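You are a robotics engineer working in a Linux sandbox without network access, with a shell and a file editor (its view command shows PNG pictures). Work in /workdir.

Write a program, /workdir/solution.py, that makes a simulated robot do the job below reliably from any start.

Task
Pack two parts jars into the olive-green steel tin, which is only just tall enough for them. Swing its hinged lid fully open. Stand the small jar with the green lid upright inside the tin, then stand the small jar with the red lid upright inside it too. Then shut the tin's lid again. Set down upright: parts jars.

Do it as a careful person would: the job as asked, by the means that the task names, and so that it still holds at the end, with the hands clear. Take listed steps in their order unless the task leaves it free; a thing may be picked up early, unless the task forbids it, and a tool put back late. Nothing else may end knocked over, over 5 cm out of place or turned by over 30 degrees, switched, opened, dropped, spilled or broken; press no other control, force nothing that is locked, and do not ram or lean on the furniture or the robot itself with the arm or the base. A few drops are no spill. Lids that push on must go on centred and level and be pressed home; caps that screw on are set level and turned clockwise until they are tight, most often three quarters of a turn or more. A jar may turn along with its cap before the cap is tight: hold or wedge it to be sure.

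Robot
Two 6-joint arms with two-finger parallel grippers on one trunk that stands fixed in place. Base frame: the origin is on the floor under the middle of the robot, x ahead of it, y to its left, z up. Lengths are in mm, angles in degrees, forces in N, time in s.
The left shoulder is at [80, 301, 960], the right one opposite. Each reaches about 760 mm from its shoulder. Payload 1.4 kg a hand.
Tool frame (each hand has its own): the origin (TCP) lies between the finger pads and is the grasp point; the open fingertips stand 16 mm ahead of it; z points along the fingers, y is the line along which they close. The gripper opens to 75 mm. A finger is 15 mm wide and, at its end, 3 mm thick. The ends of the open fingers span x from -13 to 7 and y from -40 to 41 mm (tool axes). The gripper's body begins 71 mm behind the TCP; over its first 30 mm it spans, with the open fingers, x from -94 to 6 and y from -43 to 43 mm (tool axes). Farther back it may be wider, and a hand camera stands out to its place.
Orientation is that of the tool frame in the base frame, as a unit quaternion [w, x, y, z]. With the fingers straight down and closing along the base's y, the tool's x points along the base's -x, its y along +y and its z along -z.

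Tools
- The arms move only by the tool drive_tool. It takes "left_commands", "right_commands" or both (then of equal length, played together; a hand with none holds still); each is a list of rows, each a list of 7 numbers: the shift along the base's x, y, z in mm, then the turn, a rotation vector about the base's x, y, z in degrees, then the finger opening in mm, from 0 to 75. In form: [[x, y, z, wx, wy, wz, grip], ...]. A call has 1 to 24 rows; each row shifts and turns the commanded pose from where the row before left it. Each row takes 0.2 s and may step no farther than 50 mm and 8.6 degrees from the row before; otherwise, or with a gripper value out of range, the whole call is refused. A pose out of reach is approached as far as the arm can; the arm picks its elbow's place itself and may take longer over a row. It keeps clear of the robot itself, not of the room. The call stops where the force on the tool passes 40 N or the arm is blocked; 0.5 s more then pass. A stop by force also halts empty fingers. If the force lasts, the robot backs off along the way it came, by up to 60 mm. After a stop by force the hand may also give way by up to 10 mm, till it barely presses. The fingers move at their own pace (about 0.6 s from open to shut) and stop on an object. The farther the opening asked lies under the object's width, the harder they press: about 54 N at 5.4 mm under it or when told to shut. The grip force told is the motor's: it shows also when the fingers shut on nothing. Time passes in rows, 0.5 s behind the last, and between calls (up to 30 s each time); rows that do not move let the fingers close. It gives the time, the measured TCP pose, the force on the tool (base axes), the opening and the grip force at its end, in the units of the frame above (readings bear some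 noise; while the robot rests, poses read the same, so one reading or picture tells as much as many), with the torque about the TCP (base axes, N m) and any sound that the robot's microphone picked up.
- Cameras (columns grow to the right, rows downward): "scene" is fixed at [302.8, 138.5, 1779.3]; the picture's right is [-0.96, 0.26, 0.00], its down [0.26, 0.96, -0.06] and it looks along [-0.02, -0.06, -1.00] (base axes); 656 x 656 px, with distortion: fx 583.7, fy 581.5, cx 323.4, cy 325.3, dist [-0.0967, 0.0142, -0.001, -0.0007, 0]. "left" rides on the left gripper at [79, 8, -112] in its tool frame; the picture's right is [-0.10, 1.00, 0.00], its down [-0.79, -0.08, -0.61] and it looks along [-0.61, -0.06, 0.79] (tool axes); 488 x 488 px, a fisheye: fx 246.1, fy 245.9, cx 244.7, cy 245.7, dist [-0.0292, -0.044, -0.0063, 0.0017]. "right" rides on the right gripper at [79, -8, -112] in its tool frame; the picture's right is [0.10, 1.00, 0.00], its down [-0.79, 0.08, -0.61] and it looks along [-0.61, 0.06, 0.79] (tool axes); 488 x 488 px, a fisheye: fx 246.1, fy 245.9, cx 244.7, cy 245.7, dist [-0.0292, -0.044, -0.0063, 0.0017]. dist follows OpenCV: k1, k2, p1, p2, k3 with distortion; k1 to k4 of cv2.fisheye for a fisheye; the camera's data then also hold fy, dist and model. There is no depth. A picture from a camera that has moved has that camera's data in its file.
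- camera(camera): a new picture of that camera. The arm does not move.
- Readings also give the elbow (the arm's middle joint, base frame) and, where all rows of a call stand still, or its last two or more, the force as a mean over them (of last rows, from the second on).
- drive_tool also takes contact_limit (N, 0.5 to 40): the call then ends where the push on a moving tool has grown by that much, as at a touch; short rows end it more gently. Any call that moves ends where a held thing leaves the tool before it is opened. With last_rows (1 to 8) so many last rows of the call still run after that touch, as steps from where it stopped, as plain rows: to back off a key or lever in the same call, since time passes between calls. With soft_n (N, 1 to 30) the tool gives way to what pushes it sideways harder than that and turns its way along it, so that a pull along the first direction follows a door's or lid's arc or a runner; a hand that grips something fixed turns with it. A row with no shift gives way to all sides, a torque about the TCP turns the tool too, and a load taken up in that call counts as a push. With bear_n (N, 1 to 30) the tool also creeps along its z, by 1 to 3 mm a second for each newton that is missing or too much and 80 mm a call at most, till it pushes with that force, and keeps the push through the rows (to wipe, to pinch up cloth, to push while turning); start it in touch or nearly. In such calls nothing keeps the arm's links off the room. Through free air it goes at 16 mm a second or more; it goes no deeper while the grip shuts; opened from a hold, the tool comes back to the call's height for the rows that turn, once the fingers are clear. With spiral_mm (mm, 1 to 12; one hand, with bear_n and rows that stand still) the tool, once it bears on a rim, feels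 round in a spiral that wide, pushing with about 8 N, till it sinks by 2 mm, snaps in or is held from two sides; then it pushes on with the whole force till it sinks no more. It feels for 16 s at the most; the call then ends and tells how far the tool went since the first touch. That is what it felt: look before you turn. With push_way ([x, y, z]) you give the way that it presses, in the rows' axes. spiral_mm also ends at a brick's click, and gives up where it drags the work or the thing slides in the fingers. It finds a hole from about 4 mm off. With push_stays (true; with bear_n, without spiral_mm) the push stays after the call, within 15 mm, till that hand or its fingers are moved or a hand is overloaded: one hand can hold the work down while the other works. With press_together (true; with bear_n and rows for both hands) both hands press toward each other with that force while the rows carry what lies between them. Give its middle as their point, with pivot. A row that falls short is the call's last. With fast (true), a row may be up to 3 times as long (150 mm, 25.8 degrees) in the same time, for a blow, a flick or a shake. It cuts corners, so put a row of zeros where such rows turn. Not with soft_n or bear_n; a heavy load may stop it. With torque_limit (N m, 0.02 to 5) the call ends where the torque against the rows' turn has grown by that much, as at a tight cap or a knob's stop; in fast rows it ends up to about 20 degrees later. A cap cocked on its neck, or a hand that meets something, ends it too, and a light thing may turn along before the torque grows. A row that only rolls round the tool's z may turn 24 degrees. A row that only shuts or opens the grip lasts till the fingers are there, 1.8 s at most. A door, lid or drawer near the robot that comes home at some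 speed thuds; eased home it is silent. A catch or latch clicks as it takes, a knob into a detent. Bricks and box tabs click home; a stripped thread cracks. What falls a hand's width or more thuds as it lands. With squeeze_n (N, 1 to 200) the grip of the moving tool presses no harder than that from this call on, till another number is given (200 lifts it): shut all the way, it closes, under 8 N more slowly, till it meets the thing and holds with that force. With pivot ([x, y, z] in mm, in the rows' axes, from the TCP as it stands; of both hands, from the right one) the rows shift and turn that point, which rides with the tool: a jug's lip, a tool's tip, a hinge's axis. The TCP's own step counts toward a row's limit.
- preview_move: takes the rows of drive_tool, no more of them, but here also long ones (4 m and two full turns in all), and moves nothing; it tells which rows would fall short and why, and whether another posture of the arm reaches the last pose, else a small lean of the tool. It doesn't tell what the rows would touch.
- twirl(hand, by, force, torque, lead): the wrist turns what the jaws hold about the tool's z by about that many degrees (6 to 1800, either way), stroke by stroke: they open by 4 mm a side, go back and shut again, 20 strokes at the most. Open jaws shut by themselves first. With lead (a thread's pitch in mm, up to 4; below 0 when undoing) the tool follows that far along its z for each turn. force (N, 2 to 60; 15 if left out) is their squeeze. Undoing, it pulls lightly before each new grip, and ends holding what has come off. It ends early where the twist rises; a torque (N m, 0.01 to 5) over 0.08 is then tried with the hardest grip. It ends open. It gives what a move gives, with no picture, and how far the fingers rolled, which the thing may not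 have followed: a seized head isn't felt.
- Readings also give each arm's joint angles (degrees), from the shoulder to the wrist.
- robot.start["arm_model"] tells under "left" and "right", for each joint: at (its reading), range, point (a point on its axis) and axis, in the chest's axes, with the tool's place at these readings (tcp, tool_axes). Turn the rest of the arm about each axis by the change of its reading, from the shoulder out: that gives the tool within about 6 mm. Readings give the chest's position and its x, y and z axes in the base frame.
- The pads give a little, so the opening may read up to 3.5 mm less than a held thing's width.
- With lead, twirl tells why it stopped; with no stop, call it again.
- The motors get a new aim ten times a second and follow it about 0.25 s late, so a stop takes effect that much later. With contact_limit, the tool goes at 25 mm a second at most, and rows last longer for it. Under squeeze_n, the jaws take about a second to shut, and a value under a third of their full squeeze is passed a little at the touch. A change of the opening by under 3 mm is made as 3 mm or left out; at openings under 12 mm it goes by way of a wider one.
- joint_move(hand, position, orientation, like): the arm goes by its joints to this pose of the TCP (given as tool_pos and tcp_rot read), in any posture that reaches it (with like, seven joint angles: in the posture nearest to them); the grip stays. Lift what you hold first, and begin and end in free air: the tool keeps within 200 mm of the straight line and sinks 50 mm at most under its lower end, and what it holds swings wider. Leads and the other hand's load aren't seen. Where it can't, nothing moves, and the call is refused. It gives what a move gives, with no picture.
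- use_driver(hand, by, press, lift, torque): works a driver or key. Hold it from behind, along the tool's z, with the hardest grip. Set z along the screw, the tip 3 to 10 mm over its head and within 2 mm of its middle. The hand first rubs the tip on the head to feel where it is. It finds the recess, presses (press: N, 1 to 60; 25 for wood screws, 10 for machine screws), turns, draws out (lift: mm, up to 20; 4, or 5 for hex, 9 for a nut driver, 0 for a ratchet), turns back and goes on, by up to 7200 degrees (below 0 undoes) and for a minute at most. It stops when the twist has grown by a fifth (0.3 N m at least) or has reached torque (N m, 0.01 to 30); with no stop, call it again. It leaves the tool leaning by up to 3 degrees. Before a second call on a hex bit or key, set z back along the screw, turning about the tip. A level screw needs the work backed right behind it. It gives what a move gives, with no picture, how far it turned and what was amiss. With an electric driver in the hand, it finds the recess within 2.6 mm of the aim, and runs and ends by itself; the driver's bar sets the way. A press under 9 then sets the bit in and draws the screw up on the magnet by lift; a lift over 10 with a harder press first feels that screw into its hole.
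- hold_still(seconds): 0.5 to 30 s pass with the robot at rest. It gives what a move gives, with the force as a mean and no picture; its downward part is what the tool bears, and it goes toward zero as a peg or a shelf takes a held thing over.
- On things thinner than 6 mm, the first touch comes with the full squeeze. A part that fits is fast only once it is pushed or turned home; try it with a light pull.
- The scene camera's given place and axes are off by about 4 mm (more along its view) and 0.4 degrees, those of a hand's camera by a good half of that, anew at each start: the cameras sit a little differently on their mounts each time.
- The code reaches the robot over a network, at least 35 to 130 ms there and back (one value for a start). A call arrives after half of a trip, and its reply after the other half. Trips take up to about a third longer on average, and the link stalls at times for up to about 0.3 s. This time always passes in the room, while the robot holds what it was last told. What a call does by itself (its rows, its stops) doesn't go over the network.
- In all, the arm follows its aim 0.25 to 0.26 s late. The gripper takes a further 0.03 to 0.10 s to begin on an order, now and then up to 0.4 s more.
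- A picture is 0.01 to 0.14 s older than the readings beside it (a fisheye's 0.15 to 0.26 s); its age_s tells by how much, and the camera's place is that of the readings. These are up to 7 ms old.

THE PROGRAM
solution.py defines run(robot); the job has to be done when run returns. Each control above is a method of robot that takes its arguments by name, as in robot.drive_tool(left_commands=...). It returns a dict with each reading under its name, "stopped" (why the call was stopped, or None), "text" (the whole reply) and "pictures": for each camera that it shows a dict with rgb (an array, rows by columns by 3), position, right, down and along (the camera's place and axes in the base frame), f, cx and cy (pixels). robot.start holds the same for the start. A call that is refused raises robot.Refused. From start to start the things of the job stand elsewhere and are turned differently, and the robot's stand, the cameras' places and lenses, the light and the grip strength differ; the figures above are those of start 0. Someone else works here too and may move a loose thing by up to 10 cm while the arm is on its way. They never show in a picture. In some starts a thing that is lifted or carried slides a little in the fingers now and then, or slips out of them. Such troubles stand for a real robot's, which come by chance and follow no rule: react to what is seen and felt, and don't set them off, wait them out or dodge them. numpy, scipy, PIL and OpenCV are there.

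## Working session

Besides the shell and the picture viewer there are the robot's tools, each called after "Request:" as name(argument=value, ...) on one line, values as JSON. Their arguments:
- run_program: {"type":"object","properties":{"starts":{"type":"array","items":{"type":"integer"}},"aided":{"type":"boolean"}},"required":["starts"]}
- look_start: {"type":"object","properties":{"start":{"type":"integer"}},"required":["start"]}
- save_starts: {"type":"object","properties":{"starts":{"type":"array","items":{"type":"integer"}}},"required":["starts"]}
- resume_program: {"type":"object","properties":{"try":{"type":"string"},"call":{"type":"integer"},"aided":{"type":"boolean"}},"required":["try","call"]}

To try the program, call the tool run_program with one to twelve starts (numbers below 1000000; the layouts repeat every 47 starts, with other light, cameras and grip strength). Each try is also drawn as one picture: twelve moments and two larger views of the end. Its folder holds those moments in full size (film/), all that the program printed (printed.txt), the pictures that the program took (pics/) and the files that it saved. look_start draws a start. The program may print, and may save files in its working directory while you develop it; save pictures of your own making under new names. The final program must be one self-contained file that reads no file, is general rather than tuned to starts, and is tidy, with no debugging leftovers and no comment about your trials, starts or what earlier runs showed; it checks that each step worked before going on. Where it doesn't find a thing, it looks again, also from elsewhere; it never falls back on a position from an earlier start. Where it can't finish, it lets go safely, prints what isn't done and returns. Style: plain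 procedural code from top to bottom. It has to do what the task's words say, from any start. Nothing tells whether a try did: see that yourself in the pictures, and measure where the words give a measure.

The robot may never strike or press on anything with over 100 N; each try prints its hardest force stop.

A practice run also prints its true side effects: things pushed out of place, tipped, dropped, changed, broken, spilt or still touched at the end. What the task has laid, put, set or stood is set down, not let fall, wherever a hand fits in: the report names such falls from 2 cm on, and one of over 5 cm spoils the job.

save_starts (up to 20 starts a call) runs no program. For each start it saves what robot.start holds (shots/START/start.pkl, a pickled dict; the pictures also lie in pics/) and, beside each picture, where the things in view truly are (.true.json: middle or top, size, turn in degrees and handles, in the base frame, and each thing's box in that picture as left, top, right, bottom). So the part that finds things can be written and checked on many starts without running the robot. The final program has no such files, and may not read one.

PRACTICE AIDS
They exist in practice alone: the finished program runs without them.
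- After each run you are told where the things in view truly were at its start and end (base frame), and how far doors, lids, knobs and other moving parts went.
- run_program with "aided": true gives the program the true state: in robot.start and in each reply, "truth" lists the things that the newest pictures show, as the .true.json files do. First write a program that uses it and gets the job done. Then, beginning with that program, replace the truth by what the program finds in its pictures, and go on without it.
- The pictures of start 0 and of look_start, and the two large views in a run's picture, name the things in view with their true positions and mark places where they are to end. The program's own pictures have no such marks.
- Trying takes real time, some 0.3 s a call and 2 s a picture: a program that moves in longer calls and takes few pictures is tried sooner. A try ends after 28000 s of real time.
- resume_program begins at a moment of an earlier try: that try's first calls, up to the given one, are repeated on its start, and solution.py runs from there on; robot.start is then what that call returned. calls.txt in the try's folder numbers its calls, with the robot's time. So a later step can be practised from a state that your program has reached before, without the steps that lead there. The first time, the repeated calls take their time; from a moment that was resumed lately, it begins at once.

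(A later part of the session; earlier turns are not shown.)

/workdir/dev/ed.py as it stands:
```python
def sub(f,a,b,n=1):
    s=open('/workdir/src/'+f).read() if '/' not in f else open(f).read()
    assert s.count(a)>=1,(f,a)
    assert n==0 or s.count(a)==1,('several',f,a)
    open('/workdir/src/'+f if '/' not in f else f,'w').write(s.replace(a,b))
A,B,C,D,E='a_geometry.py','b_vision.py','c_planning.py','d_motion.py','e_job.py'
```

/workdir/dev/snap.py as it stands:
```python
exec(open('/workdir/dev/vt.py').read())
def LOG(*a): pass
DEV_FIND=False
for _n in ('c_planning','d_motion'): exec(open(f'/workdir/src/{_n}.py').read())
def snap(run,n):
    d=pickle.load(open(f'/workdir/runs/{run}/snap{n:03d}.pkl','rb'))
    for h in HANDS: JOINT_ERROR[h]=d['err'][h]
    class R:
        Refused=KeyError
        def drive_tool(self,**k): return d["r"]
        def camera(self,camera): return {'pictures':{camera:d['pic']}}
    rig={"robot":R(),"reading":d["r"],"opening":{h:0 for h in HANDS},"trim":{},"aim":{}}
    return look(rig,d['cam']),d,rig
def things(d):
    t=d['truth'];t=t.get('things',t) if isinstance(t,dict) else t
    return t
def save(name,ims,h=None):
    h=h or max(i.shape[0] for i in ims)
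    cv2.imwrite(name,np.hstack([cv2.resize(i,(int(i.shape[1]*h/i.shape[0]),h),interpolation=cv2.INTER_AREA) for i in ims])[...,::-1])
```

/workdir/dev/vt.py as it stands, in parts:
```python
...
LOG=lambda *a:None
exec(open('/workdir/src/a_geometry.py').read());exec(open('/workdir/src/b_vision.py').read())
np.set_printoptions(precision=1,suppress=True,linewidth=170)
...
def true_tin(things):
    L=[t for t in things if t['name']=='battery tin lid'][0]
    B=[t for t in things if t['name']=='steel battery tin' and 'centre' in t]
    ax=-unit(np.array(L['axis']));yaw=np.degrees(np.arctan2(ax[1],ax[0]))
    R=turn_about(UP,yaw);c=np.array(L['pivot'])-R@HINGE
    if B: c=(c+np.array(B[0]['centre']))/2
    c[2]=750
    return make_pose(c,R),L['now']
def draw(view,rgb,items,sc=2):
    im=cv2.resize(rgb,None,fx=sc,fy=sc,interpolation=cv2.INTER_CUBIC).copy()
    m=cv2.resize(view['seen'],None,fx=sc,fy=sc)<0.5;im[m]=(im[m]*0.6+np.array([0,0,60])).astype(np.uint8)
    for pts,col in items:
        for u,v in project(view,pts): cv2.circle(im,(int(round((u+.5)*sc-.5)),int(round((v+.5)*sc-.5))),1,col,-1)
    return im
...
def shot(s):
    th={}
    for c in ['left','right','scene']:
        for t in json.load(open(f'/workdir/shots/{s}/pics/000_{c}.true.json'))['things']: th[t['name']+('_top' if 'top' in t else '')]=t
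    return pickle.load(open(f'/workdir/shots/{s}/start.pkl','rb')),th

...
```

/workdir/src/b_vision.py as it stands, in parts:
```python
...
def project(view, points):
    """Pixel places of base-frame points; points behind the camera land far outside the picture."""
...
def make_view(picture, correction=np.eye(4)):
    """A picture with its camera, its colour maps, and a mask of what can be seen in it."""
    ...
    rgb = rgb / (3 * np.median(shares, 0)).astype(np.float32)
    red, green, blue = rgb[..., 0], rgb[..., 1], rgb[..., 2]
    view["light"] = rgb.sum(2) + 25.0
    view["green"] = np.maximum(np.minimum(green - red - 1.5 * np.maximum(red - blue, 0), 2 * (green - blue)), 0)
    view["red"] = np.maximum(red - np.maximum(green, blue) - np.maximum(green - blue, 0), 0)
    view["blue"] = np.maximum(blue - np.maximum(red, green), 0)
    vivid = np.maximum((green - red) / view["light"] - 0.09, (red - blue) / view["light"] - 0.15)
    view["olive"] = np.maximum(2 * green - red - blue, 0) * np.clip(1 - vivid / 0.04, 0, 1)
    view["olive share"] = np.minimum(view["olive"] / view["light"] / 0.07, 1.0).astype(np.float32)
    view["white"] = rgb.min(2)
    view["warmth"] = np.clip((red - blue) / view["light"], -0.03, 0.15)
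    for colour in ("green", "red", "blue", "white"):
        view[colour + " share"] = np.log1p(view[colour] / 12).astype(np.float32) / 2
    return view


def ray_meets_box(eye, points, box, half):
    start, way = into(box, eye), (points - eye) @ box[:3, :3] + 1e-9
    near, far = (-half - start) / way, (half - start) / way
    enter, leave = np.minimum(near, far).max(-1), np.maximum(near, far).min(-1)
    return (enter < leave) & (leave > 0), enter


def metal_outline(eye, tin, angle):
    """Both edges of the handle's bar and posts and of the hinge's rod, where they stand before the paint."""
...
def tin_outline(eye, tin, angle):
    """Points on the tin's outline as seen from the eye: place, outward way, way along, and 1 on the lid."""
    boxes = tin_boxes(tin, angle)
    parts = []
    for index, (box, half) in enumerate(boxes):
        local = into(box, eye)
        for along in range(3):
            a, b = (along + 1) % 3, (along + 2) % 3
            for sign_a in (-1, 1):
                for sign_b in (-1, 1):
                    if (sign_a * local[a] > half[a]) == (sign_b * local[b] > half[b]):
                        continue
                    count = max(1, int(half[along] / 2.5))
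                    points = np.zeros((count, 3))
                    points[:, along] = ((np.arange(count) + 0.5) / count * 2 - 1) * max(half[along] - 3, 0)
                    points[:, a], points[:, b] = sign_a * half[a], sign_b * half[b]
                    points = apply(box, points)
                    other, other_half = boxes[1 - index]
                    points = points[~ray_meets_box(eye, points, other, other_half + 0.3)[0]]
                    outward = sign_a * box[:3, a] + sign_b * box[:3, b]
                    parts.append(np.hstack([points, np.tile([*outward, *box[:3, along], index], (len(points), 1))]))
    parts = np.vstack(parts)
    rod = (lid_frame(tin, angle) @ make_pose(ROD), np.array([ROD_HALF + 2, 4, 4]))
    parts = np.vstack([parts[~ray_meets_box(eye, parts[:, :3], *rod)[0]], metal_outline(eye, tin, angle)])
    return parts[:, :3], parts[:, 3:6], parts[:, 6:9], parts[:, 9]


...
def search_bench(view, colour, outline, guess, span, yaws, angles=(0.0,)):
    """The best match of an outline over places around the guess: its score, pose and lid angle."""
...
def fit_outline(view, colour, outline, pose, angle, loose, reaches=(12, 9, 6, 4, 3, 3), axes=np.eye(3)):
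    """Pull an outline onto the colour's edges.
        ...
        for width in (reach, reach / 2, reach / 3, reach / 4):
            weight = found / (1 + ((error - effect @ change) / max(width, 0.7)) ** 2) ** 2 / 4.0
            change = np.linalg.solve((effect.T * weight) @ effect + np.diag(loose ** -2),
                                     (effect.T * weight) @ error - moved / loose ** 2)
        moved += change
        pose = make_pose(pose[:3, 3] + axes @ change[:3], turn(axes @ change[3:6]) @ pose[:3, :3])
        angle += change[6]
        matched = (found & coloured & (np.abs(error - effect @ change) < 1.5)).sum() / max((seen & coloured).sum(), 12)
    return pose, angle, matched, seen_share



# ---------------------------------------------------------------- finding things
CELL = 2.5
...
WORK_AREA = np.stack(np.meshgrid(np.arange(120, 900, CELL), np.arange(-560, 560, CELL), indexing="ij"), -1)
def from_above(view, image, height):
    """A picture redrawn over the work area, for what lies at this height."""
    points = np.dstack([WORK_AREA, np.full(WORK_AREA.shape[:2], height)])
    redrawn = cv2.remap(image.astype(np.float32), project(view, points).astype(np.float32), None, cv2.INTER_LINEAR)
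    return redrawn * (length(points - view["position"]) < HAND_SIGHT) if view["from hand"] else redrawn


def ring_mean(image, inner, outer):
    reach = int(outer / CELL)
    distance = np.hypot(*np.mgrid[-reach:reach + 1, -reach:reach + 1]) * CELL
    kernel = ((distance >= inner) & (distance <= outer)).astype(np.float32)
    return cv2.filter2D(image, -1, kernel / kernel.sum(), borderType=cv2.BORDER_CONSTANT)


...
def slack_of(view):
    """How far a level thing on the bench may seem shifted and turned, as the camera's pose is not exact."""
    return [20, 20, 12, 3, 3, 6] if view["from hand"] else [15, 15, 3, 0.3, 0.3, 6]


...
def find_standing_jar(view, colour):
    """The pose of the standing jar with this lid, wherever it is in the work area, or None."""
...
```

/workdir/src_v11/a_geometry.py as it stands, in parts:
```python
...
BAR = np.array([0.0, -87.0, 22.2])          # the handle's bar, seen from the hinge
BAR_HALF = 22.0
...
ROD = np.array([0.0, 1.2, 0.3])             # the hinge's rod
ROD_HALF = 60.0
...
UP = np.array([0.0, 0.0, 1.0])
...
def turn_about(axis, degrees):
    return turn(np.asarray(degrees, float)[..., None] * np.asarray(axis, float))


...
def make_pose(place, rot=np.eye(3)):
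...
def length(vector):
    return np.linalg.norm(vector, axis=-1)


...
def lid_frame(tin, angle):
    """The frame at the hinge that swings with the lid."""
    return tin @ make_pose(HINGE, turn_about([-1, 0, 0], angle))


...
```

Request:
run_program(starts=[501586,11023,26,30,68314])

```text
start 501586: the program ran to its end; ended at 486 s after 236 calls; force stops 0; side effects: none; picture: runs/049_start501586/film.png
truly, at the start (base frame, mm): battery tin lid middle [580.0, -44.0, 814.0], turned to -0.0 degrees (shut 0.0, open 100.0); M5 parts jar middle [610.0, -190.0, 777.0], turned -90.0 degrees; M3 parts jar middle [610.0, 150.0, 777.0], turned -90.0 degrees; red jar lid middle [610.0, 150.0, 802.0], turned -90.0 degrees; steel battery tin middle [574.0, -43.0, 781.0], turned 77.0 degrees; green jar lid middle [610.0, -190.0, 802.0], turned -90.0 degrees
truly, at the end (base frame, mm): battery tin lid middle [582.0, -53.0, 814.0], turned to -0.0 degrees (shut 0.0, open 100.0); blue jar lid middle [630.0, -300.0, 802.0], turned -90.0 degrees
truly, parts that move: battery tin lid turns from 0 (shut) to 100 (open) degrees: -0 at the start, -0 to 98.6 on the way, -0 at the end; radio pitch stick turns from -25 (shut) to 25 (open) degrees: -0 at the start, -0 to -0 on the way, -0 at the end; radio roll gimbal turns from -25 (shut) to 25 (open) degrees: 0 at the start, 0 to 0 on the way, 0 at the end; radio power button slides from 0 (shut) to 2 (open) mm: -0 at the start, -0 to -0 on the way, -0 at the end; radio throttle stick turns from -25 (shut) to 25 (open) degrees: -25 at the start, -25 to -25 on the way, -25 at the end; radio yaw gimbal turns from -25 (shut) to 25 (open) degrees: 0 at the start, 0 to 0 on the way, 0 at the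 end; radio beeper switch turns from -20 (shut) to 20 (open) degrees: -20 at the start, -20 to -20 on the way, -20 at the end
Done: both jars stand in the tin and its lid is shut.

start 11023: the program ran to its end; ended at 352 s after 196 calls; force stops 0; side effects: none; picture: runs/049_start11023/film.png
truly, at the start (base frame, mm): battery tin lid middle [592.0, 44.0, 814.0], turned to -0.0 degrees (shut 0.0, open 100.0); M5 parts jar middle [610.0, -162.0, 777.0], turned -90.0 degrees; M3 parts jar middle [610.0, 178.0, 777.0], turned -90.0 degrees; green jar lid middle [610.0, -162.0, 802.0], turned -90.0 degrees; red jar lid middle [610.0, 178.0, 802.0], turned -90.0 degrees; steel battery tin middle [587.0, 47.0, 781.0], turned 58.0 degrees; blue jar lid middle [630.0, -272.0, 802.0], turned -90.0 degrees; M2 parts jar middle [630.0, -272.0, 777.0], turned -90.0 degrees
truly, at the end (base frame, mm): battery tin lid middle [586.0, 48.0, 814.0], turned to -0.0 degrees (shut 0.0, open 100.0); steel battery tin top [581.0, 51.0, 752.0], turned 59.0 degrees; blue jar lid middle [630.0, -272.0, 802.0], turned -90.0 degrees
truly, parts that move: battery tin lid turns from 0 (shut) to 100 (open) degrees: -0 at the start, -0 to 100 on the way, -0 at the end; radio throttle stick turns from -25 (shut) to 25 (open) degrees: -25 at the start, -25 to -25 on the way, -25 at the end; radio yaw gimbal turns from -25 (shut) to 25 (open) degrees: 0 at the start, 0 to 0 on the way, 0 at the end; radio power button slides from 0 (shut) to 2 (open) mm: -0 at the start, -0 to -0 on the way, -0 at the end; radio pitch stick turns from -25 (shut) to 25 (open) degrees: -0 at the start, -0 to -0 on the way, -0 at the end; radio roll gimbal turns from -25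 (shut) to 25 (open) degrees: 0 at the start, 0 to 0 on the way, 0 at the end; radio arm switch turns from -20 (shut) to 20 (open) degrees: -20 at the start, -20 to -20 on the way, -20 at the end; red drone nose starboard motor turns from 0 (shut) to 360 (open) degrees: 0 at the start, 0 to 0 on the way, 0 at the end
Done: both jars stand in the tin and its lid is shut.

start 26: the program ran to its end; ended at 293 s after 153 calls; force stops 0; side effects: none; picture: runs/049_start26/film.png
truly, at the start (base frame, mm): battery tin lid middle [407.0, -31.0, 814.0], turned to -0.0 degrees (shut 0.0, open 100.0); M5 parts jar middle [530.0, -191.0, 777.0], turned -45.0 degrees; M3 parts jar middle [290.0, 50.0, 777.0], turned -45.0 degrees; red jar lid middle [290.0, 50.0, 802.0], turned -45.0 degrees; steel battery tin middle [403.0, -35.0, 781.0], turned 134.0 degrees; green jar lid middle [530.0, -191.0, 802.0], turned -45.0 degrees; parts dish middle [447.0, 309.0, 762.0], turned -45.0 degrees; blue jar lid middle [622.0, -254.0, 802.0], turned -45.0 degrees; circuit board middle [385.0, 357.0, 756.0], turned -53.0 degrees; radio yaw gimbal middle [544.0, 270.0, 788.0], turned to 0.0 degrees (shut -25.0, open 25.0); radio power button middle [574.0, 235.0, 792.0], slid to -0.0 (shut 0.0, open 2.0); M2 parts jar middle [622.0, -254.0, 777.0], turned -45.0 degrees; radio pitch stick middle [609.0, 205.0, 814.0], turned to -0.0 degrees (shut -25.0, open 25.0); radio controller middle [579.0, 240.0, 774.0], turned -45.0 degrees; circuit board middle [332.0, 410.0, 756.0], turned -39.0 degrees; radio roll gimbal middle [609.0, 205.0, 788.0], turned to 0.0 degrees (shut -25.0, open 25.0)
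truly, at the end (base frame, mm): battery tin lid middle [419.0, -22.0, 814.0], turned to -0.0 degrees (shut 0.0, open 100.0); M5 parts jar middle [391.0, 9.0, 779.0], turned -20.0 degrees; M3 parts jar middle [434.0, -32.0, 779.0], turned -169.0 degrees; circuit board middle [332.0, 410.0, 756.0], turned -39.0 degrees; soldering iron middle [348.0, 589.0, 790.0], turned 45.0 degrees; iron stand middle [339.0, 580.0, 775.0], turned -45.0 degrees; circuit board middle [385.0, 357.0, 756.0], turned -53.0 degrees; solder wire tube middle [419.0, 501.0, 757.0], turned 25.0 degrees; soldering iron cord middle [178.0, 612.0, 756.0]; nail brush middle [484.0, 463.0, 767.0], turned 35.0 degrees; parts dish middle [447.0, 309.0, 762.0], turned -45.0 degrees; brass wool middle [477.0, 598.0, 769.0], slid to -0.0 (shut 0.0, open 7.0); brass wool tip cleaner middle [477.0, 598.0, 761.0], turned -45.0 degrees; insulating tape middle [537.0, 396.0, 759.0], turned -45.0 degrees; soldering station middle [339.0, 764.0, 785.0], turned -45.0 degrees; radio yaw gimbal middle [544.0, 270.0, 788.0], turned to 0.0 degrees (shut -25.0, open 25.0)
truly, parts that move: battery tin lid turns from 0 (shut) to 100 (open) degrees: -0 at the start, -0 to 97.3 on the way, -0 at the end; radio yaw gimbal turns from -25 (shut) to 25 (open) degrees: 0 at the start, 0 to 0 on the way, 0 at the end; radio power button slides from 0 (shut) to 2 (open) mm: -0 at the start, -0 to -0 on the way, -0 at the end; radio pitch stick turns from -25 (shut) to 25 (open) degrees: -0 at the start, -0 to -0 on the way, -0 at the end; radio roll gimbal turns from -25 (shut) to 25 (open) degrees: 0 at the start, 0 to 0 on the way, 0 at the end; brass wool slides from 0 (shut) to 7 (open) mm: -0 at the start, -0 to -0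 on the way, -0 at the end; soldering temperature dial turns from -125 (shut) to 125 (open) degrees: -125 at the start, -125 to -125 on the way, -125 at the end; radio throttle stick turns from -25 (shut) to 25 (open) degrees: -25 at the start, -25 to -25 on the way, -25 at the end
Done: both jars stand in the tin and its lid is shut.

start 30: the program ran to its end; ended at 278 s after 152 calls; force stops 0; side effects: none; picture: runs/049_start30/film.png
truly, at the start (base frame, mm): battery tin lid middle [460.0, -81.0, 814.0], turned to -0.0 degrees (shut 0.0, open 100.0); M5 parts jar middle [530.0, -191.0, 777.0], turned -45.0 degrees; M3 parts jar middle [289.0, 49.0, 777.0], turned -45.0 degrees; red jar lid middle [289.0, 49.0, 802.0], turned -45.0 degrees; steel battery tin middle [455.0, -83.0, 781.0], turned 105.0 degrees; green jar lid middle [530.0, -191.0, 802.0], turned -45.0 degrees; radio throttle stick middle [536.0, 262.0, 811.0], turned to -25.0 degrees (shut -25.0, open 25.0); blue jar lid middle [622.0, -255.0, 802.0], turned -45.0 degrees; parts dish middle [447.0, 309.0, 762.0], turned -45.0 degrees; circuit board middle [385.0, 357.0, 756.0], turned -53.0 degrees; radio yaw gimbal middle [544.0, 270.0, 788.0], turned to 0.0 degrees (shut -25.0, open 25.0); radio power button middle [574.0, 235.0, 792.0], slid to -0.0 (shut 0.0, open 2.0); M2 parts jar middle [622.0, -255.0, 777.0], turned -45.0 degrees; radio pitch stick middle [609.0, 205.0, 814.0], turned to -0.0 degrees (shut -25.0, open 25.0); radio controller middle [579.0, 240.0, 774.0], turned -45.0 degrees; radio roll gimbal middle [609.0, 205.0, 788.0], turned to 0.0 degrees (shut -25.0, open 25.0)
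truly, at the end (base frame, mm): battery tin lid middle [474.0, -80.0, 814.0], turned to -0.0 degrees (shut 0.0, open 100.0); steel battery tin top [468.0, -82.0, 752.0], turned 107.0 degrees; M3 parts jar middle [466.0, -53.0, 779.0], turned 7.0 degrees; circuit board middle [332.0, 410.0, 756.0], turned -39.0 degrees; soldering iron middle [348.0, 589.0, 790.0], turned 45.0 degrees; circuit board middle [385.0, 357.0, 756.0], turned -53.0 degrees; solder wire tube middle [419.0, 501.0, 757.0], turned 25.0 degrees; iron stand middle [339.0, 580.0, 775.0], turned -45.0 degrees; soldering iron cord middle [178.0, 612.0, 756.0]; nail brush middle [484.0, 463.0, 767.0], turned 35.0 degrees; parts dish middle [447.0, 309.0, 762.0], turned -45.0 degrees; insulating tape middle [537.0, 396.0, 759.0], turned -45.0 degrees; radio throttle stick middle [536.0, 262.0, 811.0], turned to -25.0 degrees (shut -25.0, open 25.0); radio yaw gimbal middle [544.0, 270.0, 788.0], turned to 0.0 degrees (shut -25.0, open 25.0); radio power button middle [574.0, 235.0, 792.0], slid to -0.0 (shut 0.0, open 2.0); radio controller middle [579.0, 240.0, 774.0], turned -45.0 degrees
truly, parts that move: battery tin lid turns from 0 (shut) to 100 (open) degrees: -0 at the start, -0 to 98.8 on the way, -0 at the end; radio throttle stick turns from -25 (shut) to 25 (open) degrees: -25 at the start, -25 to -25 on the way, -25 at the end; radio yaw gimbal turns from -25 (shut) to 25 (open) degrees: 0 at the start, 0 to 0 on the way, 0 at the end; radio power button slides from 0 (shut) to 2 (open) mm: -0 at the start, -0 to -0 on the way, -0 at the end; radio pitch stick turns from -25 (shut) to 25 (open) degrees: -0 at the start, -0 to -0 on the way, -0 at the end; radio roll gimbal turns from -25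 (shut) to 25 (open) degrees: 0 at the start, 0 to 0 on the way, 0 at the end; brass wool slides from 0 (shut) to 7 (open) mm: -0 at the start, -0 to -0 on the way, -0 at the end
Done: both jars stand in the tin and its lid is shut.

start 68314: the program ran to its end; ended at 233 s after 128 calls; force stops 0; side effects: none; picture: runs/049_start68314/film.png
truly, at the start (base frame, mm): battery tin lid middle [285.0, -128.0, 814.0], turned to -0.0 degrees (shut 0.0, open 100.0); M5 parts jar middle [260.0, -343.0, 777.0], turned -90.0 degrees; M3 parts jar middle [260.0, -3.0, 777.0], turned -90.0 degrees; blue jar lid middle [280.0, -453.0, 802.0], turned -90.0 degrees; green jar lid middle [260.0, -343.0, 802.0], turned -90.0 degrees; M2 parts jar middle [280.0, -453.0, 777.0], turned -90.0 degrees; yellow battery middle [445.0, -450.0, 768.0], turned -90.0 degrees; battery checker middle [465.0, -350.0, 766.0], turned 0.0 degrees; yellow battery black lead middle [443.0, -551.0, 758.0]; yellow battery red lead middle [451.0, -551.0, 762.0]; soldering iron cord middle [508.0, 357.0, 756.0]; charge lead plug middle [512.0, -386.0, 754.0], turned -180.0 degrees; blue battery middle [535.0, -450.0, 766.0], turned -90.0 degrees; circuit board middle [475.0, 105.0, 756.0], turned -84.0 degrees; yellow battery plug middle [449.0, -626.0, 754.0], turned -180.0 degrees; radio pitch stick middle [526.0, -236.0, 814.0], turned to -0.0 degrees (shut -25.0, open 25.0)
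truly, at the end (base frame, mm): battery tin lid middle [281.0, -132.0, 814.0], turned to -0.0 degrees (shut 0.0, open 100.0); M5 parts jar middle [309.0, -153.0, 779.0], turned 172.0 degrees; steel battery tin top [278.0, -137.0, 752.0], turned 142.0 degrees; M3 parts jar middle [252.0, -112.0, 779.0], turned -39.0 degrees; blue jar lid middle [280.0, -453.0, 802.0], turned -90.0 degrees; M2 parts jar middle [280.0, -453.0, 777.0], turned -90.0 degrees; yellow battery middle [445.0, -450.0, 768.0], turned -90.0 degrees; yellow battery black lead middle [443.0, -551.0, 758.0]; yellow battery red lead middle [451.0, -551.0, 762.0]; battery checker middle [465.0, -350.0, 766.0], turned 0.0 degrees; green jar lid middle [309.0, -153.0, 804.0], turned 172.0 degrees; soldering iron cord middle [508.0, 357.0, 756.0]; charge lead plug middle [512.0, -386.0, 754.0], turned -180.0 degrees; blue battery middle [535.0, -450.0, 766.0], turned -90.0 degrees; red jar lid middle [252.0, -112.0, 804.0], turned -39.0 degrees; steel battery tin middle [278.0, -137.0, 781.0], turned 142.0 degrees
truly, parts that move: battery tin lid turns from 0 (shut) to 100 (open) degrees: -0 at the start, -0 to 98.8 on the way, -0 at the end; radio pitch stick turns from -25 (shut) to 25 (open) degrees: -0 at the start, -0 to -0 on the way, -0 at the end; red drone nose starboard motor turns from 0 (shut) to 360 (open) degrees: 0 at the start, 0 to 0 on the way, 0 at the end; radio throttle stick turns from -25 (shut) to 25 (open) degrees: -25 at the start, -25 to -25 on the way, -25 at the end; radio power button slides from 0 (shut) to 2 (open) mm: -0 at the start, -0 to -0 on the way, -0 at the end; radio yaw gimbal turns from -25 (shut) to 25 (open) degrees: 0 at the start, 0 to 0 on the way,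 0 at the end; radio roll gimbal turns from -25 (shut) to 25 (open) degrees: 0 at the start, 0 to 0 on the way, 0 at the end
Done: both jars stand in the tin and its lid is shut.
```

```bash
cd /workdir; python3 dev/brief.py runs/049_*; grep -h -E " (edge|survey|tin place)" runs/049_start501586/log.txt runs/049_start68314/log.txt runs/049_start11023/log.txt| cut -c1-110
```

```text
049_start11023 . S pin@53 led@62 . S pin@93 led@105 . S [NOTE transfer green right 0.66 stand_in_tin 40.00] gri43.7@135 . S low43.7@168 . S [NOTE transfer red left 1.29 stand_in_tin 50.00] gri43.1@204 low43.1@224 jar?0.41@229.5 . S pin@261 led@273 . S [NOTE settle missed 7.92] [NOTE joint_move] pin!!@304 . S pin@333 led@340 . S END 351.6 cpu 46.70
049_start26 . S pin@48 led@61 . S pin@99 led@115 . S [NOTE transfer green right 0.29 stand_in_tin 15.00] gri43.7@150 low43.7@167 . S [NOTE transfer red right 0.09 stand_in_tin 15.00] gri44.0@209 low44.0@227 . S pin@262 led@280 . S END 293.2 cpu 31.59
049_start30 . S pin@38 led@47 . S pin@79 led@90 . S [NOTE transfer green right 0.29 stand_in_tin 15.00] gri44.0@128 low43.9@149 . S [NOTE transfer red right 0.09 stand_in_tin 15.00] gri44.9@189 low44.9@207 . S pin@246 led@266 . S END 277.6 cpu 28.27
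049_start501586 . . S pin@76 led@87 . . S . . S tin?0.65/0.85@175.5 . . S pin@223 led@240 . . S [NOTE transfer green right 0.71 stand_in_tin 40.00] gri43.7@300 low43.7@315 . . S [NOTE transfer red left 0.55 stand_in_tin 40.00] gri43.9@370 low43.9@387 jar?0.62@392.5 . S pin@423 [HEARD heard: thud] led@434 . S pin@463 led@475 . S END 486.1 cpu 76.76
049_start68314 . . S pin@52 led@74 . S [NOTE transfer green right 0.29 stand_in_tin 15.00] gri44.2@107 low44.1@125 . S [NOTE transfer red right 0.16 stand_in_tin 20.00] gri45.1@161 low45.1@175 . S pin@206 led@223 . S END 232.7 cpu 12.39
   9.3 edge 0.09 (0.00 497.50)
  24.2 survey () ([569.9 -39.9] 77.20 0.73) {green:[ 605. -188. 808.] blue:[ 625.8 -298.3 808. ] red:[635.3 12
  28.5 tin place 5.48
 111.5 survey () ([565.6 -33.8] 2.90 0.93) {green:[ 605. -188. 808.] blue:[ 625.8 -298.3 808. ] red:[635.9 121
 116.0 tin place 1.91
 160.3 survey () ([565.4 -34.2] 2.84 1.19) {green:[ 605. -188. 808.] blue:[ 625.8 -298.3 808. ] red:[608.4 154
 164.5 tin place 1.95
 199.1 survey () ([565.4 -34.1] 2.93 1.12) {green:[ 605. -188. 808.] blue:[ 625.8 -298.2 808. ] red:[604.2 148
 203.4 tin place 2.33
 269.6 survey () ([565.2 -35.2] 1.43 99.43) {green:[ 605. -188. 808.] blue:[ 625.8 -298.2 808. ] red:[602.5 14
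 344.2 survey () ([565.6 -34.7] 0.95 98.21) {green:[602.2 -40.4 808. ] blue:[ 625.8 -298.2 808. ] red:[602.5 1
 406.4 survey () ([565.1 -35. ] 1.18 97.94) {green:[602.1 -40.4 808. ] red:[528.7 -43.1 808. ] blue:[ 625.8 -2
 446.1 survey () ([564.9 -31.1] 1.62 0.72) {green:[601.9 -36.1 808. ] red:[528.6 -39.4 808. ] blue:[ 625.8 -29
 486.1 survey () ([573.6 -48.7] 76.44 -0.38) {green:[588.2 -14.3 808. ] red:[572.1 -86. 808. ] blue:[ 625.8 -2
   5.7 edge 0.06 False
  11.9 edge 0.06 False
  18.4 edge 0.10 False
  29.1 edge 0.10 False
  29.1 survey () ([ 281.5 -129.1] 139.59 0.75) {green:[ 260. -340.2 808. ] red:[260.4 -0.3 808. ] blue:[ 280.2
  33.6 tin place 1.52
  83.6 survey () ([ 276. -132.3] 141.21 98.44) {green:[ 260. -340.2 808. ] red:[260.3 -0.4 808. ] blue:[ 280.2
 138.8 survey () ([ 278.2 -133.1] 141.47 97.38) {green:[ 309.3 -149.4 808. ] red:[260.3 -0.3 808. ] blue:[ 280
 191.8 survey () ([ 277. -133.4] 141.44 98.33) {green:[ 309.3 -149.5 808. ] red:[ 249.7 -109.2 808. ] blue:[ 2
 232.7 survey () ([ 277.6 -133.8] 141.60 0.73) {green:[ 309.9 -149.8 808. ] red:[ 250.3 -109.7 808. ] blue:[ 2
   8.6 edge 0.10 (0.00 507.50)
   8.6 survey () ([589.7 41.1] 58.19 0.28) {green:[ 611.4 -168.9 808. ] red:[612.9 173.7 808. ] blue:[ 631.4 -
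   8.6 tin place 4.88
  73.1 survey () ([591.8 22.2] 14.08 -0.92) {green:[ 611.5 -169. 808. ] red:[613.3 173.7 808. ] blue:[ 631.3 -
  73.1 tin place 2.45
 114.6 survey () ([591.4 28.8] 10.18 100.18) {green:[ 611.5 -169. 808. ] red:[611.9 174.8 808. ] blue:[ 631.4 
 147.7 survey () ([589.8 28.6] 11.40 100.09) {red:[612.1 174.9 808. ] blue:[ 631.4 -279.9 808. ]} ()
 182.9 survey () ([590.7 28.9] 10.77 101.24) {green:[562.8 20.8 808. ] red:[611.9 174.9 808. ] blue:[ 631.3 -2
 239.9 survey () ([589.5 28.6] 11.43 99.53) {green:[562.6 20.8 808. ] red:[621.1 38.4 808. ] blue:[ 631.4 -279
 283.5 survey () ([590.3 30.1] 11.60 -0.23) {green:[563.4 22.2 808. ] red:[621.9 39.9 808. ] blue:[ 631.4 -279
 313.2 survey () ([590.1 30.3] 11.55 -0.53) {green:[563.2 22.4 808. ] red:[621.7 40.2 808. ] blue:[ 631.4 -279
 351.6 survey () ([585.1 45.7] 58.71 -1.02) {green:[572.6 20.6 808. ] red:[599.3 75.6 808. ] blue:[ 631.4 -279
```

View /workdir/runs/049_start501586/film.png

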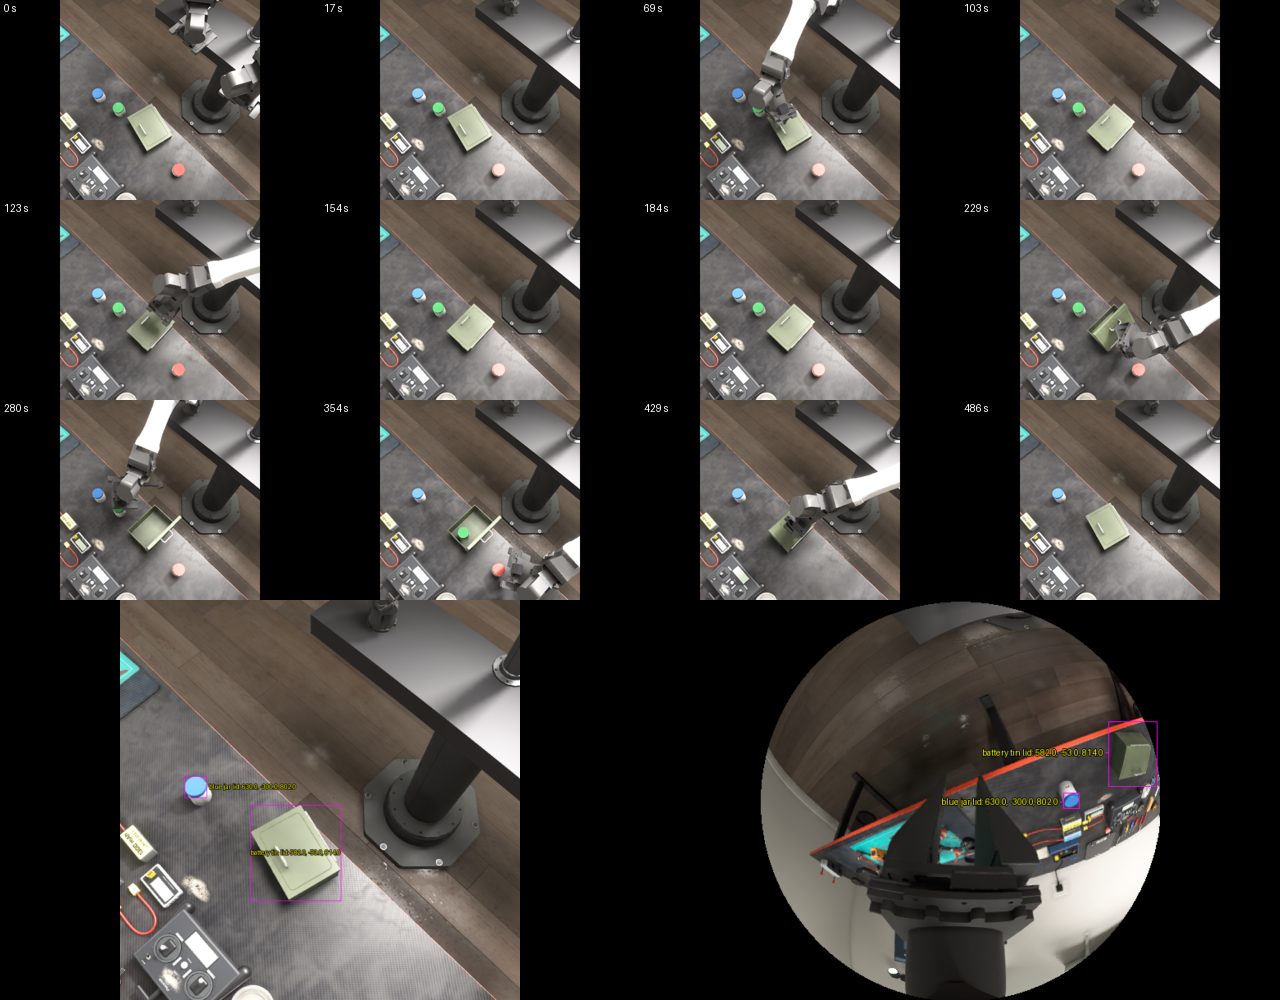

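```bash
cd /workdir && grep -v travel runs/049_start501586/log.txt | sed -n 1,60p | cut -c1-190; cat dev/sh.py
```

```text
   9.3 SNAP 1 scene call 3
   9.3 edge 0.09 (0.00 497.50)
  16.6 SNAP 2 scene call 6
  24.2 SNAP 3 left call 9
  24.2 survey () ([569.9 -39.9] 77.20 0.73) {green:[ 605. -188. 808.] blue:[ 625.8 -298.3 808. ] red:[635.3 122. 808. ]} ()
  28.5 tin place 5.48
  66.3 SNAP 4 right call 14
  66.3 locate_tin 0.96 0.93 [16. 8.3 6. ] [-0.3 -4.6 0.9] 0.45
  66.3 calibrate right [-0.2 0. 0.5 2. 0.7 1.8]
  69.7 SNAP 5 right call 17
  69.7 locate_tin 0.97 0.90 [-0.4 0.3 0.5] [ 0.1 -0.4 0. ] 0.21
  76.2 pinch True 5.70 [1.4 0.8 1. ]
  87.0 led True 5.70 [1.5 1. 1.6]
  91.7 SNAP 6 right call 29
  91.7 locate_tin 0.86 0.86 [1.5 3.1 0.6] [0.5 0.8 1. ] 0.49
  96.8 SNAP 7 scene call 31
 103.4 SNAP 8 scene call 34
 111.5 SNAP 9 left call 38
 111.5 survey () ([565.6 -33.8] 2.90 0.93) {green:[ 605. -188. 808.] blue:[ 625.8 -298.3 808. ] red:[635.9 121.9 808. ]} ()
 116.0 tin place 1.91
 124.2 SNAP 10 left call 43
 124.2 locate_tin 0.78 0.93 [ 13.9 -20.2 13.3] [-0.6 -2. -2.5] 0.20
 134.8 SNAP 11 scene call 48
 141.5 SNAP 12 scene call 51
 148.8 SNAP 13 left call 54
 160.3 SNAP 14 right call 58
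 160.3 survey () ([565.4 -34.2] 2.84 1.19) {green:[ 605. -188. 808.] blue:[ 625.8 -298.3 808. ] red:[608.4 154.7 808. ]} ()
 164.5 tin place 1.95
 172.1 SNAP 15 left call 62
 172.1 locate_tin 0.80 0.89 [ 17.6 -18.3 9.4] [ 0. -3.8 -2.8] 1.06
 172.1 calibrate left [ 0.5 0. 0.8 1.5 0.2 -2.7]
 175.5 SNAP 16 left call 65
 175.5 locate_tin 0.65 0.85 [-2.4 -1.4 0.7] [-1.2 -0.7 0.5] 0.81
 184.3 SNAP 17 scene call 69
 191.0 SNAP 18 scene call 72
 199.1 SNAP 19 left call 76
 199.1 survey () ([565.4 -34.1] 2.93 1.12) {green:[ 605. -188. 808.] blue:[ 625.8 -298.2 808. ] red:[604.2 148.1 808. ]} ()
 203.4 tin place 2.33
 213.2 SNAP 20 left call 82
 213.2 locate_tin 0.84 1.00 [ 3.6 -8.7 4.6] [-0.6 0.1 0.2] -0.22
 213.2 calibrate left [ 0.7 0.2 1. 1.5 -0. -2.4]
 216.7 SNAP 21 left call 85
 216.7 locate_tin 0.76 1.00 [-0.6 1.7 1.4] [-0.1 0.1 0.2] -1.28
 223.9 pinch True 5.70 [-0.2 0.3 -0.4]
 233.2 SNAP 22 left call 93
 233.2 locate_tin 0.90 0.79 [ 0.5 0.7 -2.8] [ 0.8 -0.9 -0.8] 86.90
 240.4 led True 5.90 [ 1.3 -2.1 0.8]
 244.8 SNAP 23 left call 99
 244.8 locate_tin 0.83 0.92 [3. 1.2 2.2] [-0.3 -0.4 0. ] 96.73
 254.2 SNAP 24 scene call 103
 261.3 SNAP 25 scene call 106
 269.6 SNAP 26 left call 110
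 269.6 survey () ([565.2 -35.2] 1.43 99.43) {green:[ 605. -188. 808.] blue:[ 625.8 -298.2 808. ] red:[602.5 148.5 808. ]} ()
 274.1 NOTE transfer green right 0.71 stand_in_tin 40.00
 281.7 SNAP 27 right call 115
 281.7 locate_jar green 1.00 1.00 [0.7 1.5 0.6] [-0.4 -1.6 -0. ]
 287.8 SNAP 28 right call 121
 287.8 locate_jar green 1.00 1.00 [-0.3 -2.6 1.1] [-0.7 -1.6 -0. ]
 300.4 grip True 43.70 30.40 [3.4 1.9 1.3]
 306.2 SNAP 29 right call 134
# sh.py RUN SIZE n n n ... : raw snaps side by side
import sys,pickle,cv2,numpy as np
run=sys.argv[1];sz=int(sys.argv[2]);ims=[]
for n in sys.argv[3:]:
    d=pickle.load(open(f'/workdir/runs/{run}/snap{int(n):03d}.pkl','rb'));i=cv2.resize(np.asarray(d['pic']['rgb']),(sz,sz),interpolation=cv2.INTER_AREA if sz<488 else cv2.INTER_CUBIC)
    cv2.putText(i,f"{n} {d['cam']}",(2,14),0,0.5,(255,255,0),1);ims.append(i)
c=min(len(ims),max(1,1500//sz))
while len(ims)%c: ims.append(ims[0]*0)
cv2.imwrite('/workdir/pics/a.png',np.vstack([np.hstack(ims[i:i+c]) for i in range(0,len(ims),c)])[...,::-1])
```

```bash
cd /workdir && cat > dev/e15.py <<'EOF'
exec(open('/workdir/dev/snap.py').read())
run='049_start501586'
DEV_FIND=True
def LOG(*a): print('   ',*[np.round(x,2) if isinstance(x,(float,np.ndarray,np.floating)) else x for x in a])
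ims=[]
v,d,rig=snap(run,1); print(find_standing_jar(v,'red'))
p=project(v,np.array([605.,150,808])).astype(int); rgb=np.asarray(d['pic']['rgb']); print(rgb[p[1]-2:p[1]+3,p[0]-2:p[0]+3].mean((0,1)),v['red'][p[1],p[0]])
ims.append(cv2.resize(rgb[p[1]-50:p[1]+50,p[0]-50:p[0]+50],(490,490),interpolation=cv2.INTER_CUBIC))
r=(v['red share'][p[1]-50:p[1]+50,p[0]-50:p[0]+50]*300).clip(0,255).astype(np.uint8); ims.append(cv2.resize(np.dstack([r]*3),(490,490)))
v,d,rig=snap(run,16); tin=make_pose([565.4,-34.2,750],turn_about(UP,2.84))
pose,ang,m,s=fit_outline(v,'olive',tin_outline,*search_bench(v,'olive',tin_outline,tin,30,(-2,0,2))[1:],slack_of(v)+[1.]);print(m,s)
ims.append(cv2.resize(draw(v,np.asarray(d['pic']['rgb']),[(tin_outline(v['position'],pose,ang)[0],(255,0,0))]),(490,490),interpolation=cv2.INTER_AREA))
save('/workdir/pics/a.png',ims)
EOF
python3 dev/e15.py
```

```text
    find_jar red [605.  157.5] 0.5 0.6 1.0
    find_jar red [432.5 375. ] 0.04 0.32 0.78
    find_jar red [147.5 160. ] 0.04 0.22 0.85
None
[241.  224.7 220.3] 13.4999695
0.6448598130841121 0.8492063492063492
```

View /workdir/pics/a.png

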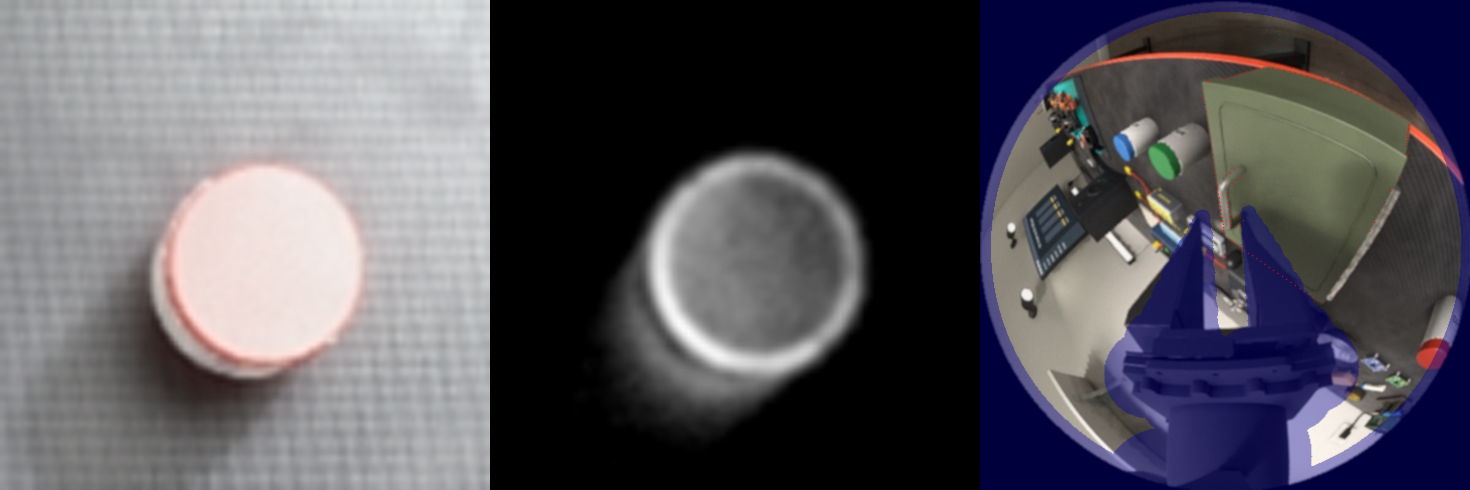

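```bash
cd /workdir && cat > dev/e16.py <<'EOF'
exec(open('/workdir/dev/snap.py').read())
src=open('/workdir/src/b_vision.py').read()
exec(src.replace("    return pose, angle, matched, seen_share\n\n\n","    global DBG; DBG=(pixels,seen,found,error-effect@change,drop.max(1))\n    return pose, angle, matched, seen_share\n\n\n"))
run='049_start501586'
v,d,rig=snap(run,1)
for g in ([605,157.5],[605,152],[606,150]):
    j=make_pose([*g,808.]); print(fit_outline(v,'red',cap_outline,j,0.,slack_of(v)[:5]+[0,0],(5,3,3))[0][:3,3],DBG[2].mean(),(np.abs(DBG[3])<1.5).mean())
    j=search_bench(v,'red',cap_outline,j,9,(0,))[1]; r=fit_outline(v,'red',cap_outline,j,0.,slack_of(v)[:5]+[0,0],(5,3,3));print('  s',j[:3,3],r[0][:3,3],r[2:])
ims=[]
for n in (16,21):
    v,d,rig=snap(run,n); tin=make_pose([565.4,-34.2,750],turn_about(UP,2.84))
    pose,ang,m,s=fit_outline(v,'olive',tin_outline,*search_bench(v,'olive',tin_outline,tin,30,(-2,0,2))[1:],slack_of(v)+[1.]);print(m,s)
    im=cv2.resize(np.dstack([(v['olive share']*200).astype(np.uint8)]*3),None,fx=1.6,fy=1.6)
    for p,s,f,e,dr in zip(*DBG):
        if s: cv2.circle(im,tuple(int(x) for x in p*1.6),2,(0,255,0) if f and abs(e)<1.5 else (255,255,0) if f else (255,0,0),-1)
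    ims.append(im[:560,200:])
save('/workdir/pics/a.png',ims)
EOF
python3 dev/e16.py
```

```text
[604.5 156.2 808.2] 1.0 0.6
  s [605.  154.5 808. ] [604.8 156.  808.2] (np.float64(0.6), np.float64(1.0))
[604.5 152.9 808.2] 1.0 0.5833333333333334
  s [605. 155. 808.] [604.6 156.2 808.2] (np.float64(0.6), np.float64(1.0))
[604.5 152.9 808.2] 1.0 0.6
  s [606. 156. 808.] [604.6 156.2 808.2] (np.float64(0.6), np.float64(1.0))
0.6448598130841121 0.8492063492063492
0.7522935779816514 1.0
```

View /workdir/pics/a.png

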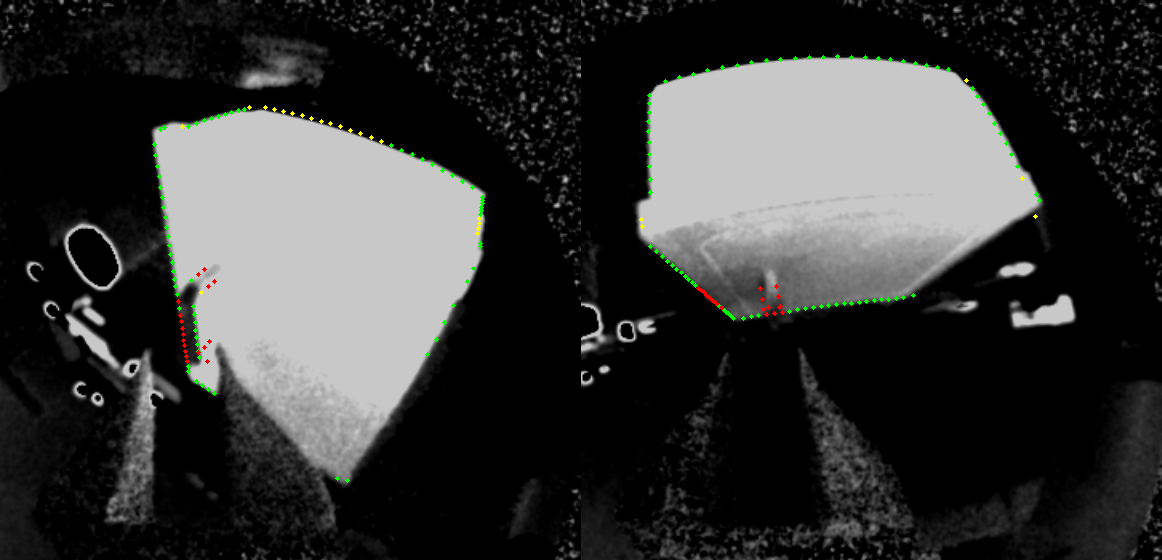

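```bash
cd /workdir && python3 - <<'EOF'
exec(open('/workdir/dev/ed.py').read())
sub(B,'''    rod = (lid_frame(tin, angle) @ make_pose(ROD), np.array([ROD_HALF + 2, 4, 4]))
    parts = np.vstack([parts[~ray_meets_box(eye, parts[:, :3], *rod)[0]], metal_outline(eye, tin, angle)])
''','''    for place, half in ((ROD, ROD_HALF), (BAR, BAR_HALF)):
        metal = (lid_frame(tin, angle) @ make_pose(place), np.array([half + 2, 4, 4]))
        parts = parts[~ray_meets_box(eye, parts[:, :3], *metal)[0]]
    parts = np.vstack([parts, metal_outline(eye, tin, angle)])
''')
EOF
cat > dev/e17.py <<'EOF'
exec(open('/workdir/dev/vt.py').read())
import os,re
P={}
for s in range(40):
    st,th=shot(s); P[s]={c:np.array((th.get(n) or th.get(c+' jar lid') or {'centre':[0,0]})['centre'][:2]) for c,n in (('green','M5 parts jar'),('red','M3 parts jar'),('blue','M2 parts jar'))}
    P[s]['tin']=true_tin(list(th.values()))[0][:2,3]
done=set();R=[]
def LOG(*a):
    if a[0]=='find_jar':
        c=tuple(((a[2]-WORK_AREA[0,0])/CELL).round().astype(int)); g=GL[c]
        R.append((a[1],a[3]/(1+.4*g),a[4],g,a[5],length(a[2]-P[s%47][a[1]])<25,length(a[2]-P[s%47]['tin'])<90,s,a[2],f[-14:]))
for d in sorted(glob.glob('/workdir/runs/*_start*'))[::-1]:
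    s=int(re.search(r'start(\d+)',d)[1])
    if s in done or s%47>=40: continue
    fs=sorted(glob.glob(d+'/pics/*scene.json'))
    if len(fs)<5: continue
    done.add(s)
    for f in (fs[1],fs[-1]):
        p=json.load(open(f)); p['rgb']=cv2.imread(f[:-4]+'png')[...,::-1]
        v={**make_view(p),'from hand':False}
        GL=np.clip((ring_mean(from_above(v,v["light"],806),0,18)-500)/150,0,1)
        for c in ('green','red','blue'): find_standing_jar(v,c)
pickle.dump(R,open('/tmp/R.pkl','wb'))
print(len(done))
T=[r for r in R if r[5] and r[4]>.6];F=[r for r in R if not r[5] and r[4]>.6]
k=lambda r:r[1]*(1+.4*r[3])+r[2]
print('true lowest');[print(' %s raw %.2f m %.2f glare %.2f'%r[:4],'%.2f'%k(r),*r[7:]) for r in sorted(T,key=k)[:14]]
print('false highest');[print(' %s raw %.2f m %.2f glare %.2f'%r[:4],'%.2f'%k(r),r[6],*r[7:]) for r in sorted(F,key=k)[::-1][:10]]
print('false in glare');[print(' %s raw %.2f m %.2f glare %.2f'%r[:4],'%.2f'%k(r),r[6],*r[7:]) for r in sorted([r for r in F if r[3]>.3],key=k)[::-1][:10]]
EOF
python3 dev/e17.py
```

```text
111
true lowest
 red raw 0.00 m 0.00 glare 0.00 0.00 725465 [367.5 105. ] 141_scene.json
 red raw 0.06 m 0.57 glare 1.00 0.65 25 [612.5 175. ] 004_scene.json
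 red raw 0.35 m 0.60 glare 1.00 1.10 501586 [605.  157.5] 004_scene.json
 blue raw 0.50 m 0.65 glare 1.00 1.35 165489 [ 627.5 -305. ] 004_scene.json
 red raw 0.55 m 0.67 glare 1.00 1.43 13 [300.  217.5] 177_scene.json
 red raw 0.48 m 0.80 glare 1.00 1.47 813776 [395. 160.] 004_scene.json
 red raw 0.55 m 0.78 glare 1.00 1.55 70785 [375.  137.5] 004_scene.json
 blue raw 0.56 m 0.80 glare 0.92 1.56 876489 [ 580.  -107.5] 134_scene.json
 red raw 0.60 m 0.73 glare 1.00 1.58 13 [300.  217.5] 004_scene.json
 red raw 0.59 m 0.80 glare 0.83 1.59 876489 [245. 200.] 004_scene.json
 red raw 0.54 m 0.85 glare 1.00 1.61 12 [447.5 130. ] 004_scene.json
 blue raw 0.61 m 0.79 glare 0.88 1.62 876489 [ 580.  -107.5] 004_scene.json
 red raw 0.67 m 0.83 glare 0.50 1.64 955812 [352.5 112.5] 004_scene.json
 red raw 0.58 m 0.83 glare 1.00 1.64 845560 [290.  55.] 004_scene.json
false highest
 green raw 0.86 m 1.00 glare 1.00 2.20 True 12 [535.  -67.5] 198_scene.json
 green raw 0.90 m 1.00 glare 0.73 2.16 True 209540 [490.  -52.5] 109_scene.json
 blue raw 0.84 m 1.00 glare 0.82 2.11 False 332673 [ 732.5 -137.5] 004_scene.json
 blue raw 0.84 m 1.00 glare 0.79 2.11 False 332673 [ 732.5 -137.5] 189_scene.json
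 blue raw 0.81 m 1.00 glare 0.88 2.09 False 12 [ 782.5 -172.5] 198_scene.json
 blue raw 0.80 m 1.00 glare 0.92 2.09 False 12 [ 782.5 -172.5] 004_scene.json
 blue raw 0.86 m 1.00 glare 0.66 2.09 False 492702 [ 725. -145.] 004_scene.json
 blue raw 0.86 m 1.00 glare 0.65 2.08 False 492702 [ 725. -145.] 204_scene.json
 blue raw 0.88 m 1.00 glare 0.57 2.08 False 25548 [ 747.5 -347.5] 212_scene.json
 blue raw 0.88 m 1.00 glare 0.54 2.08 False 25548 [ 747.5 -350. ] 004_scene.json
false in glare
 green raw 0.86 m 1.00 glare 1.00 2.20 True 12 [535.  -67.5] 198_scene.json
 green raw 0.90 m 1.00 glare 0.73 2.16 True 209540 [490.  -52.5] 109_scene.json
 blue raw 0.84 m 1.00 glare 0.82 2.11 False 332673 [ 732.5 -137.5] 004_scene.json
 blue raw 0.84 m 1.00 glare 0.79 2.11 False 332673 [ 732.5 -137.5] 189_scene.json
 blue raw 0.81 m 1.00 glare 0.88 2.09 False 12 [ 782.5 -172.5] 198_scene.json
 blue raw 0.80 m 1.00 glare 0.92 2.09 False 12 [ 782.5 -172.5] 004_scene.json
 blue raw 0.86 m 1.00 glare 0.66 2.09 False 492702 [ 725. -145.] 004_scene.json
 blue raw 0.86 m 1.00 glare 0.65 2.08 False 492702 [ 725. -145.] 204_scene.json
 blue raw 0.88 m 1.00 glare 0.57 2.08 False 25548 [ 747.5 -347.5] 212_scene.json
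 blue raw 0.88 m 1.00 glare 0.54 2.08 False 25548 [ 747.5 -350. ] 004_scene.json
```

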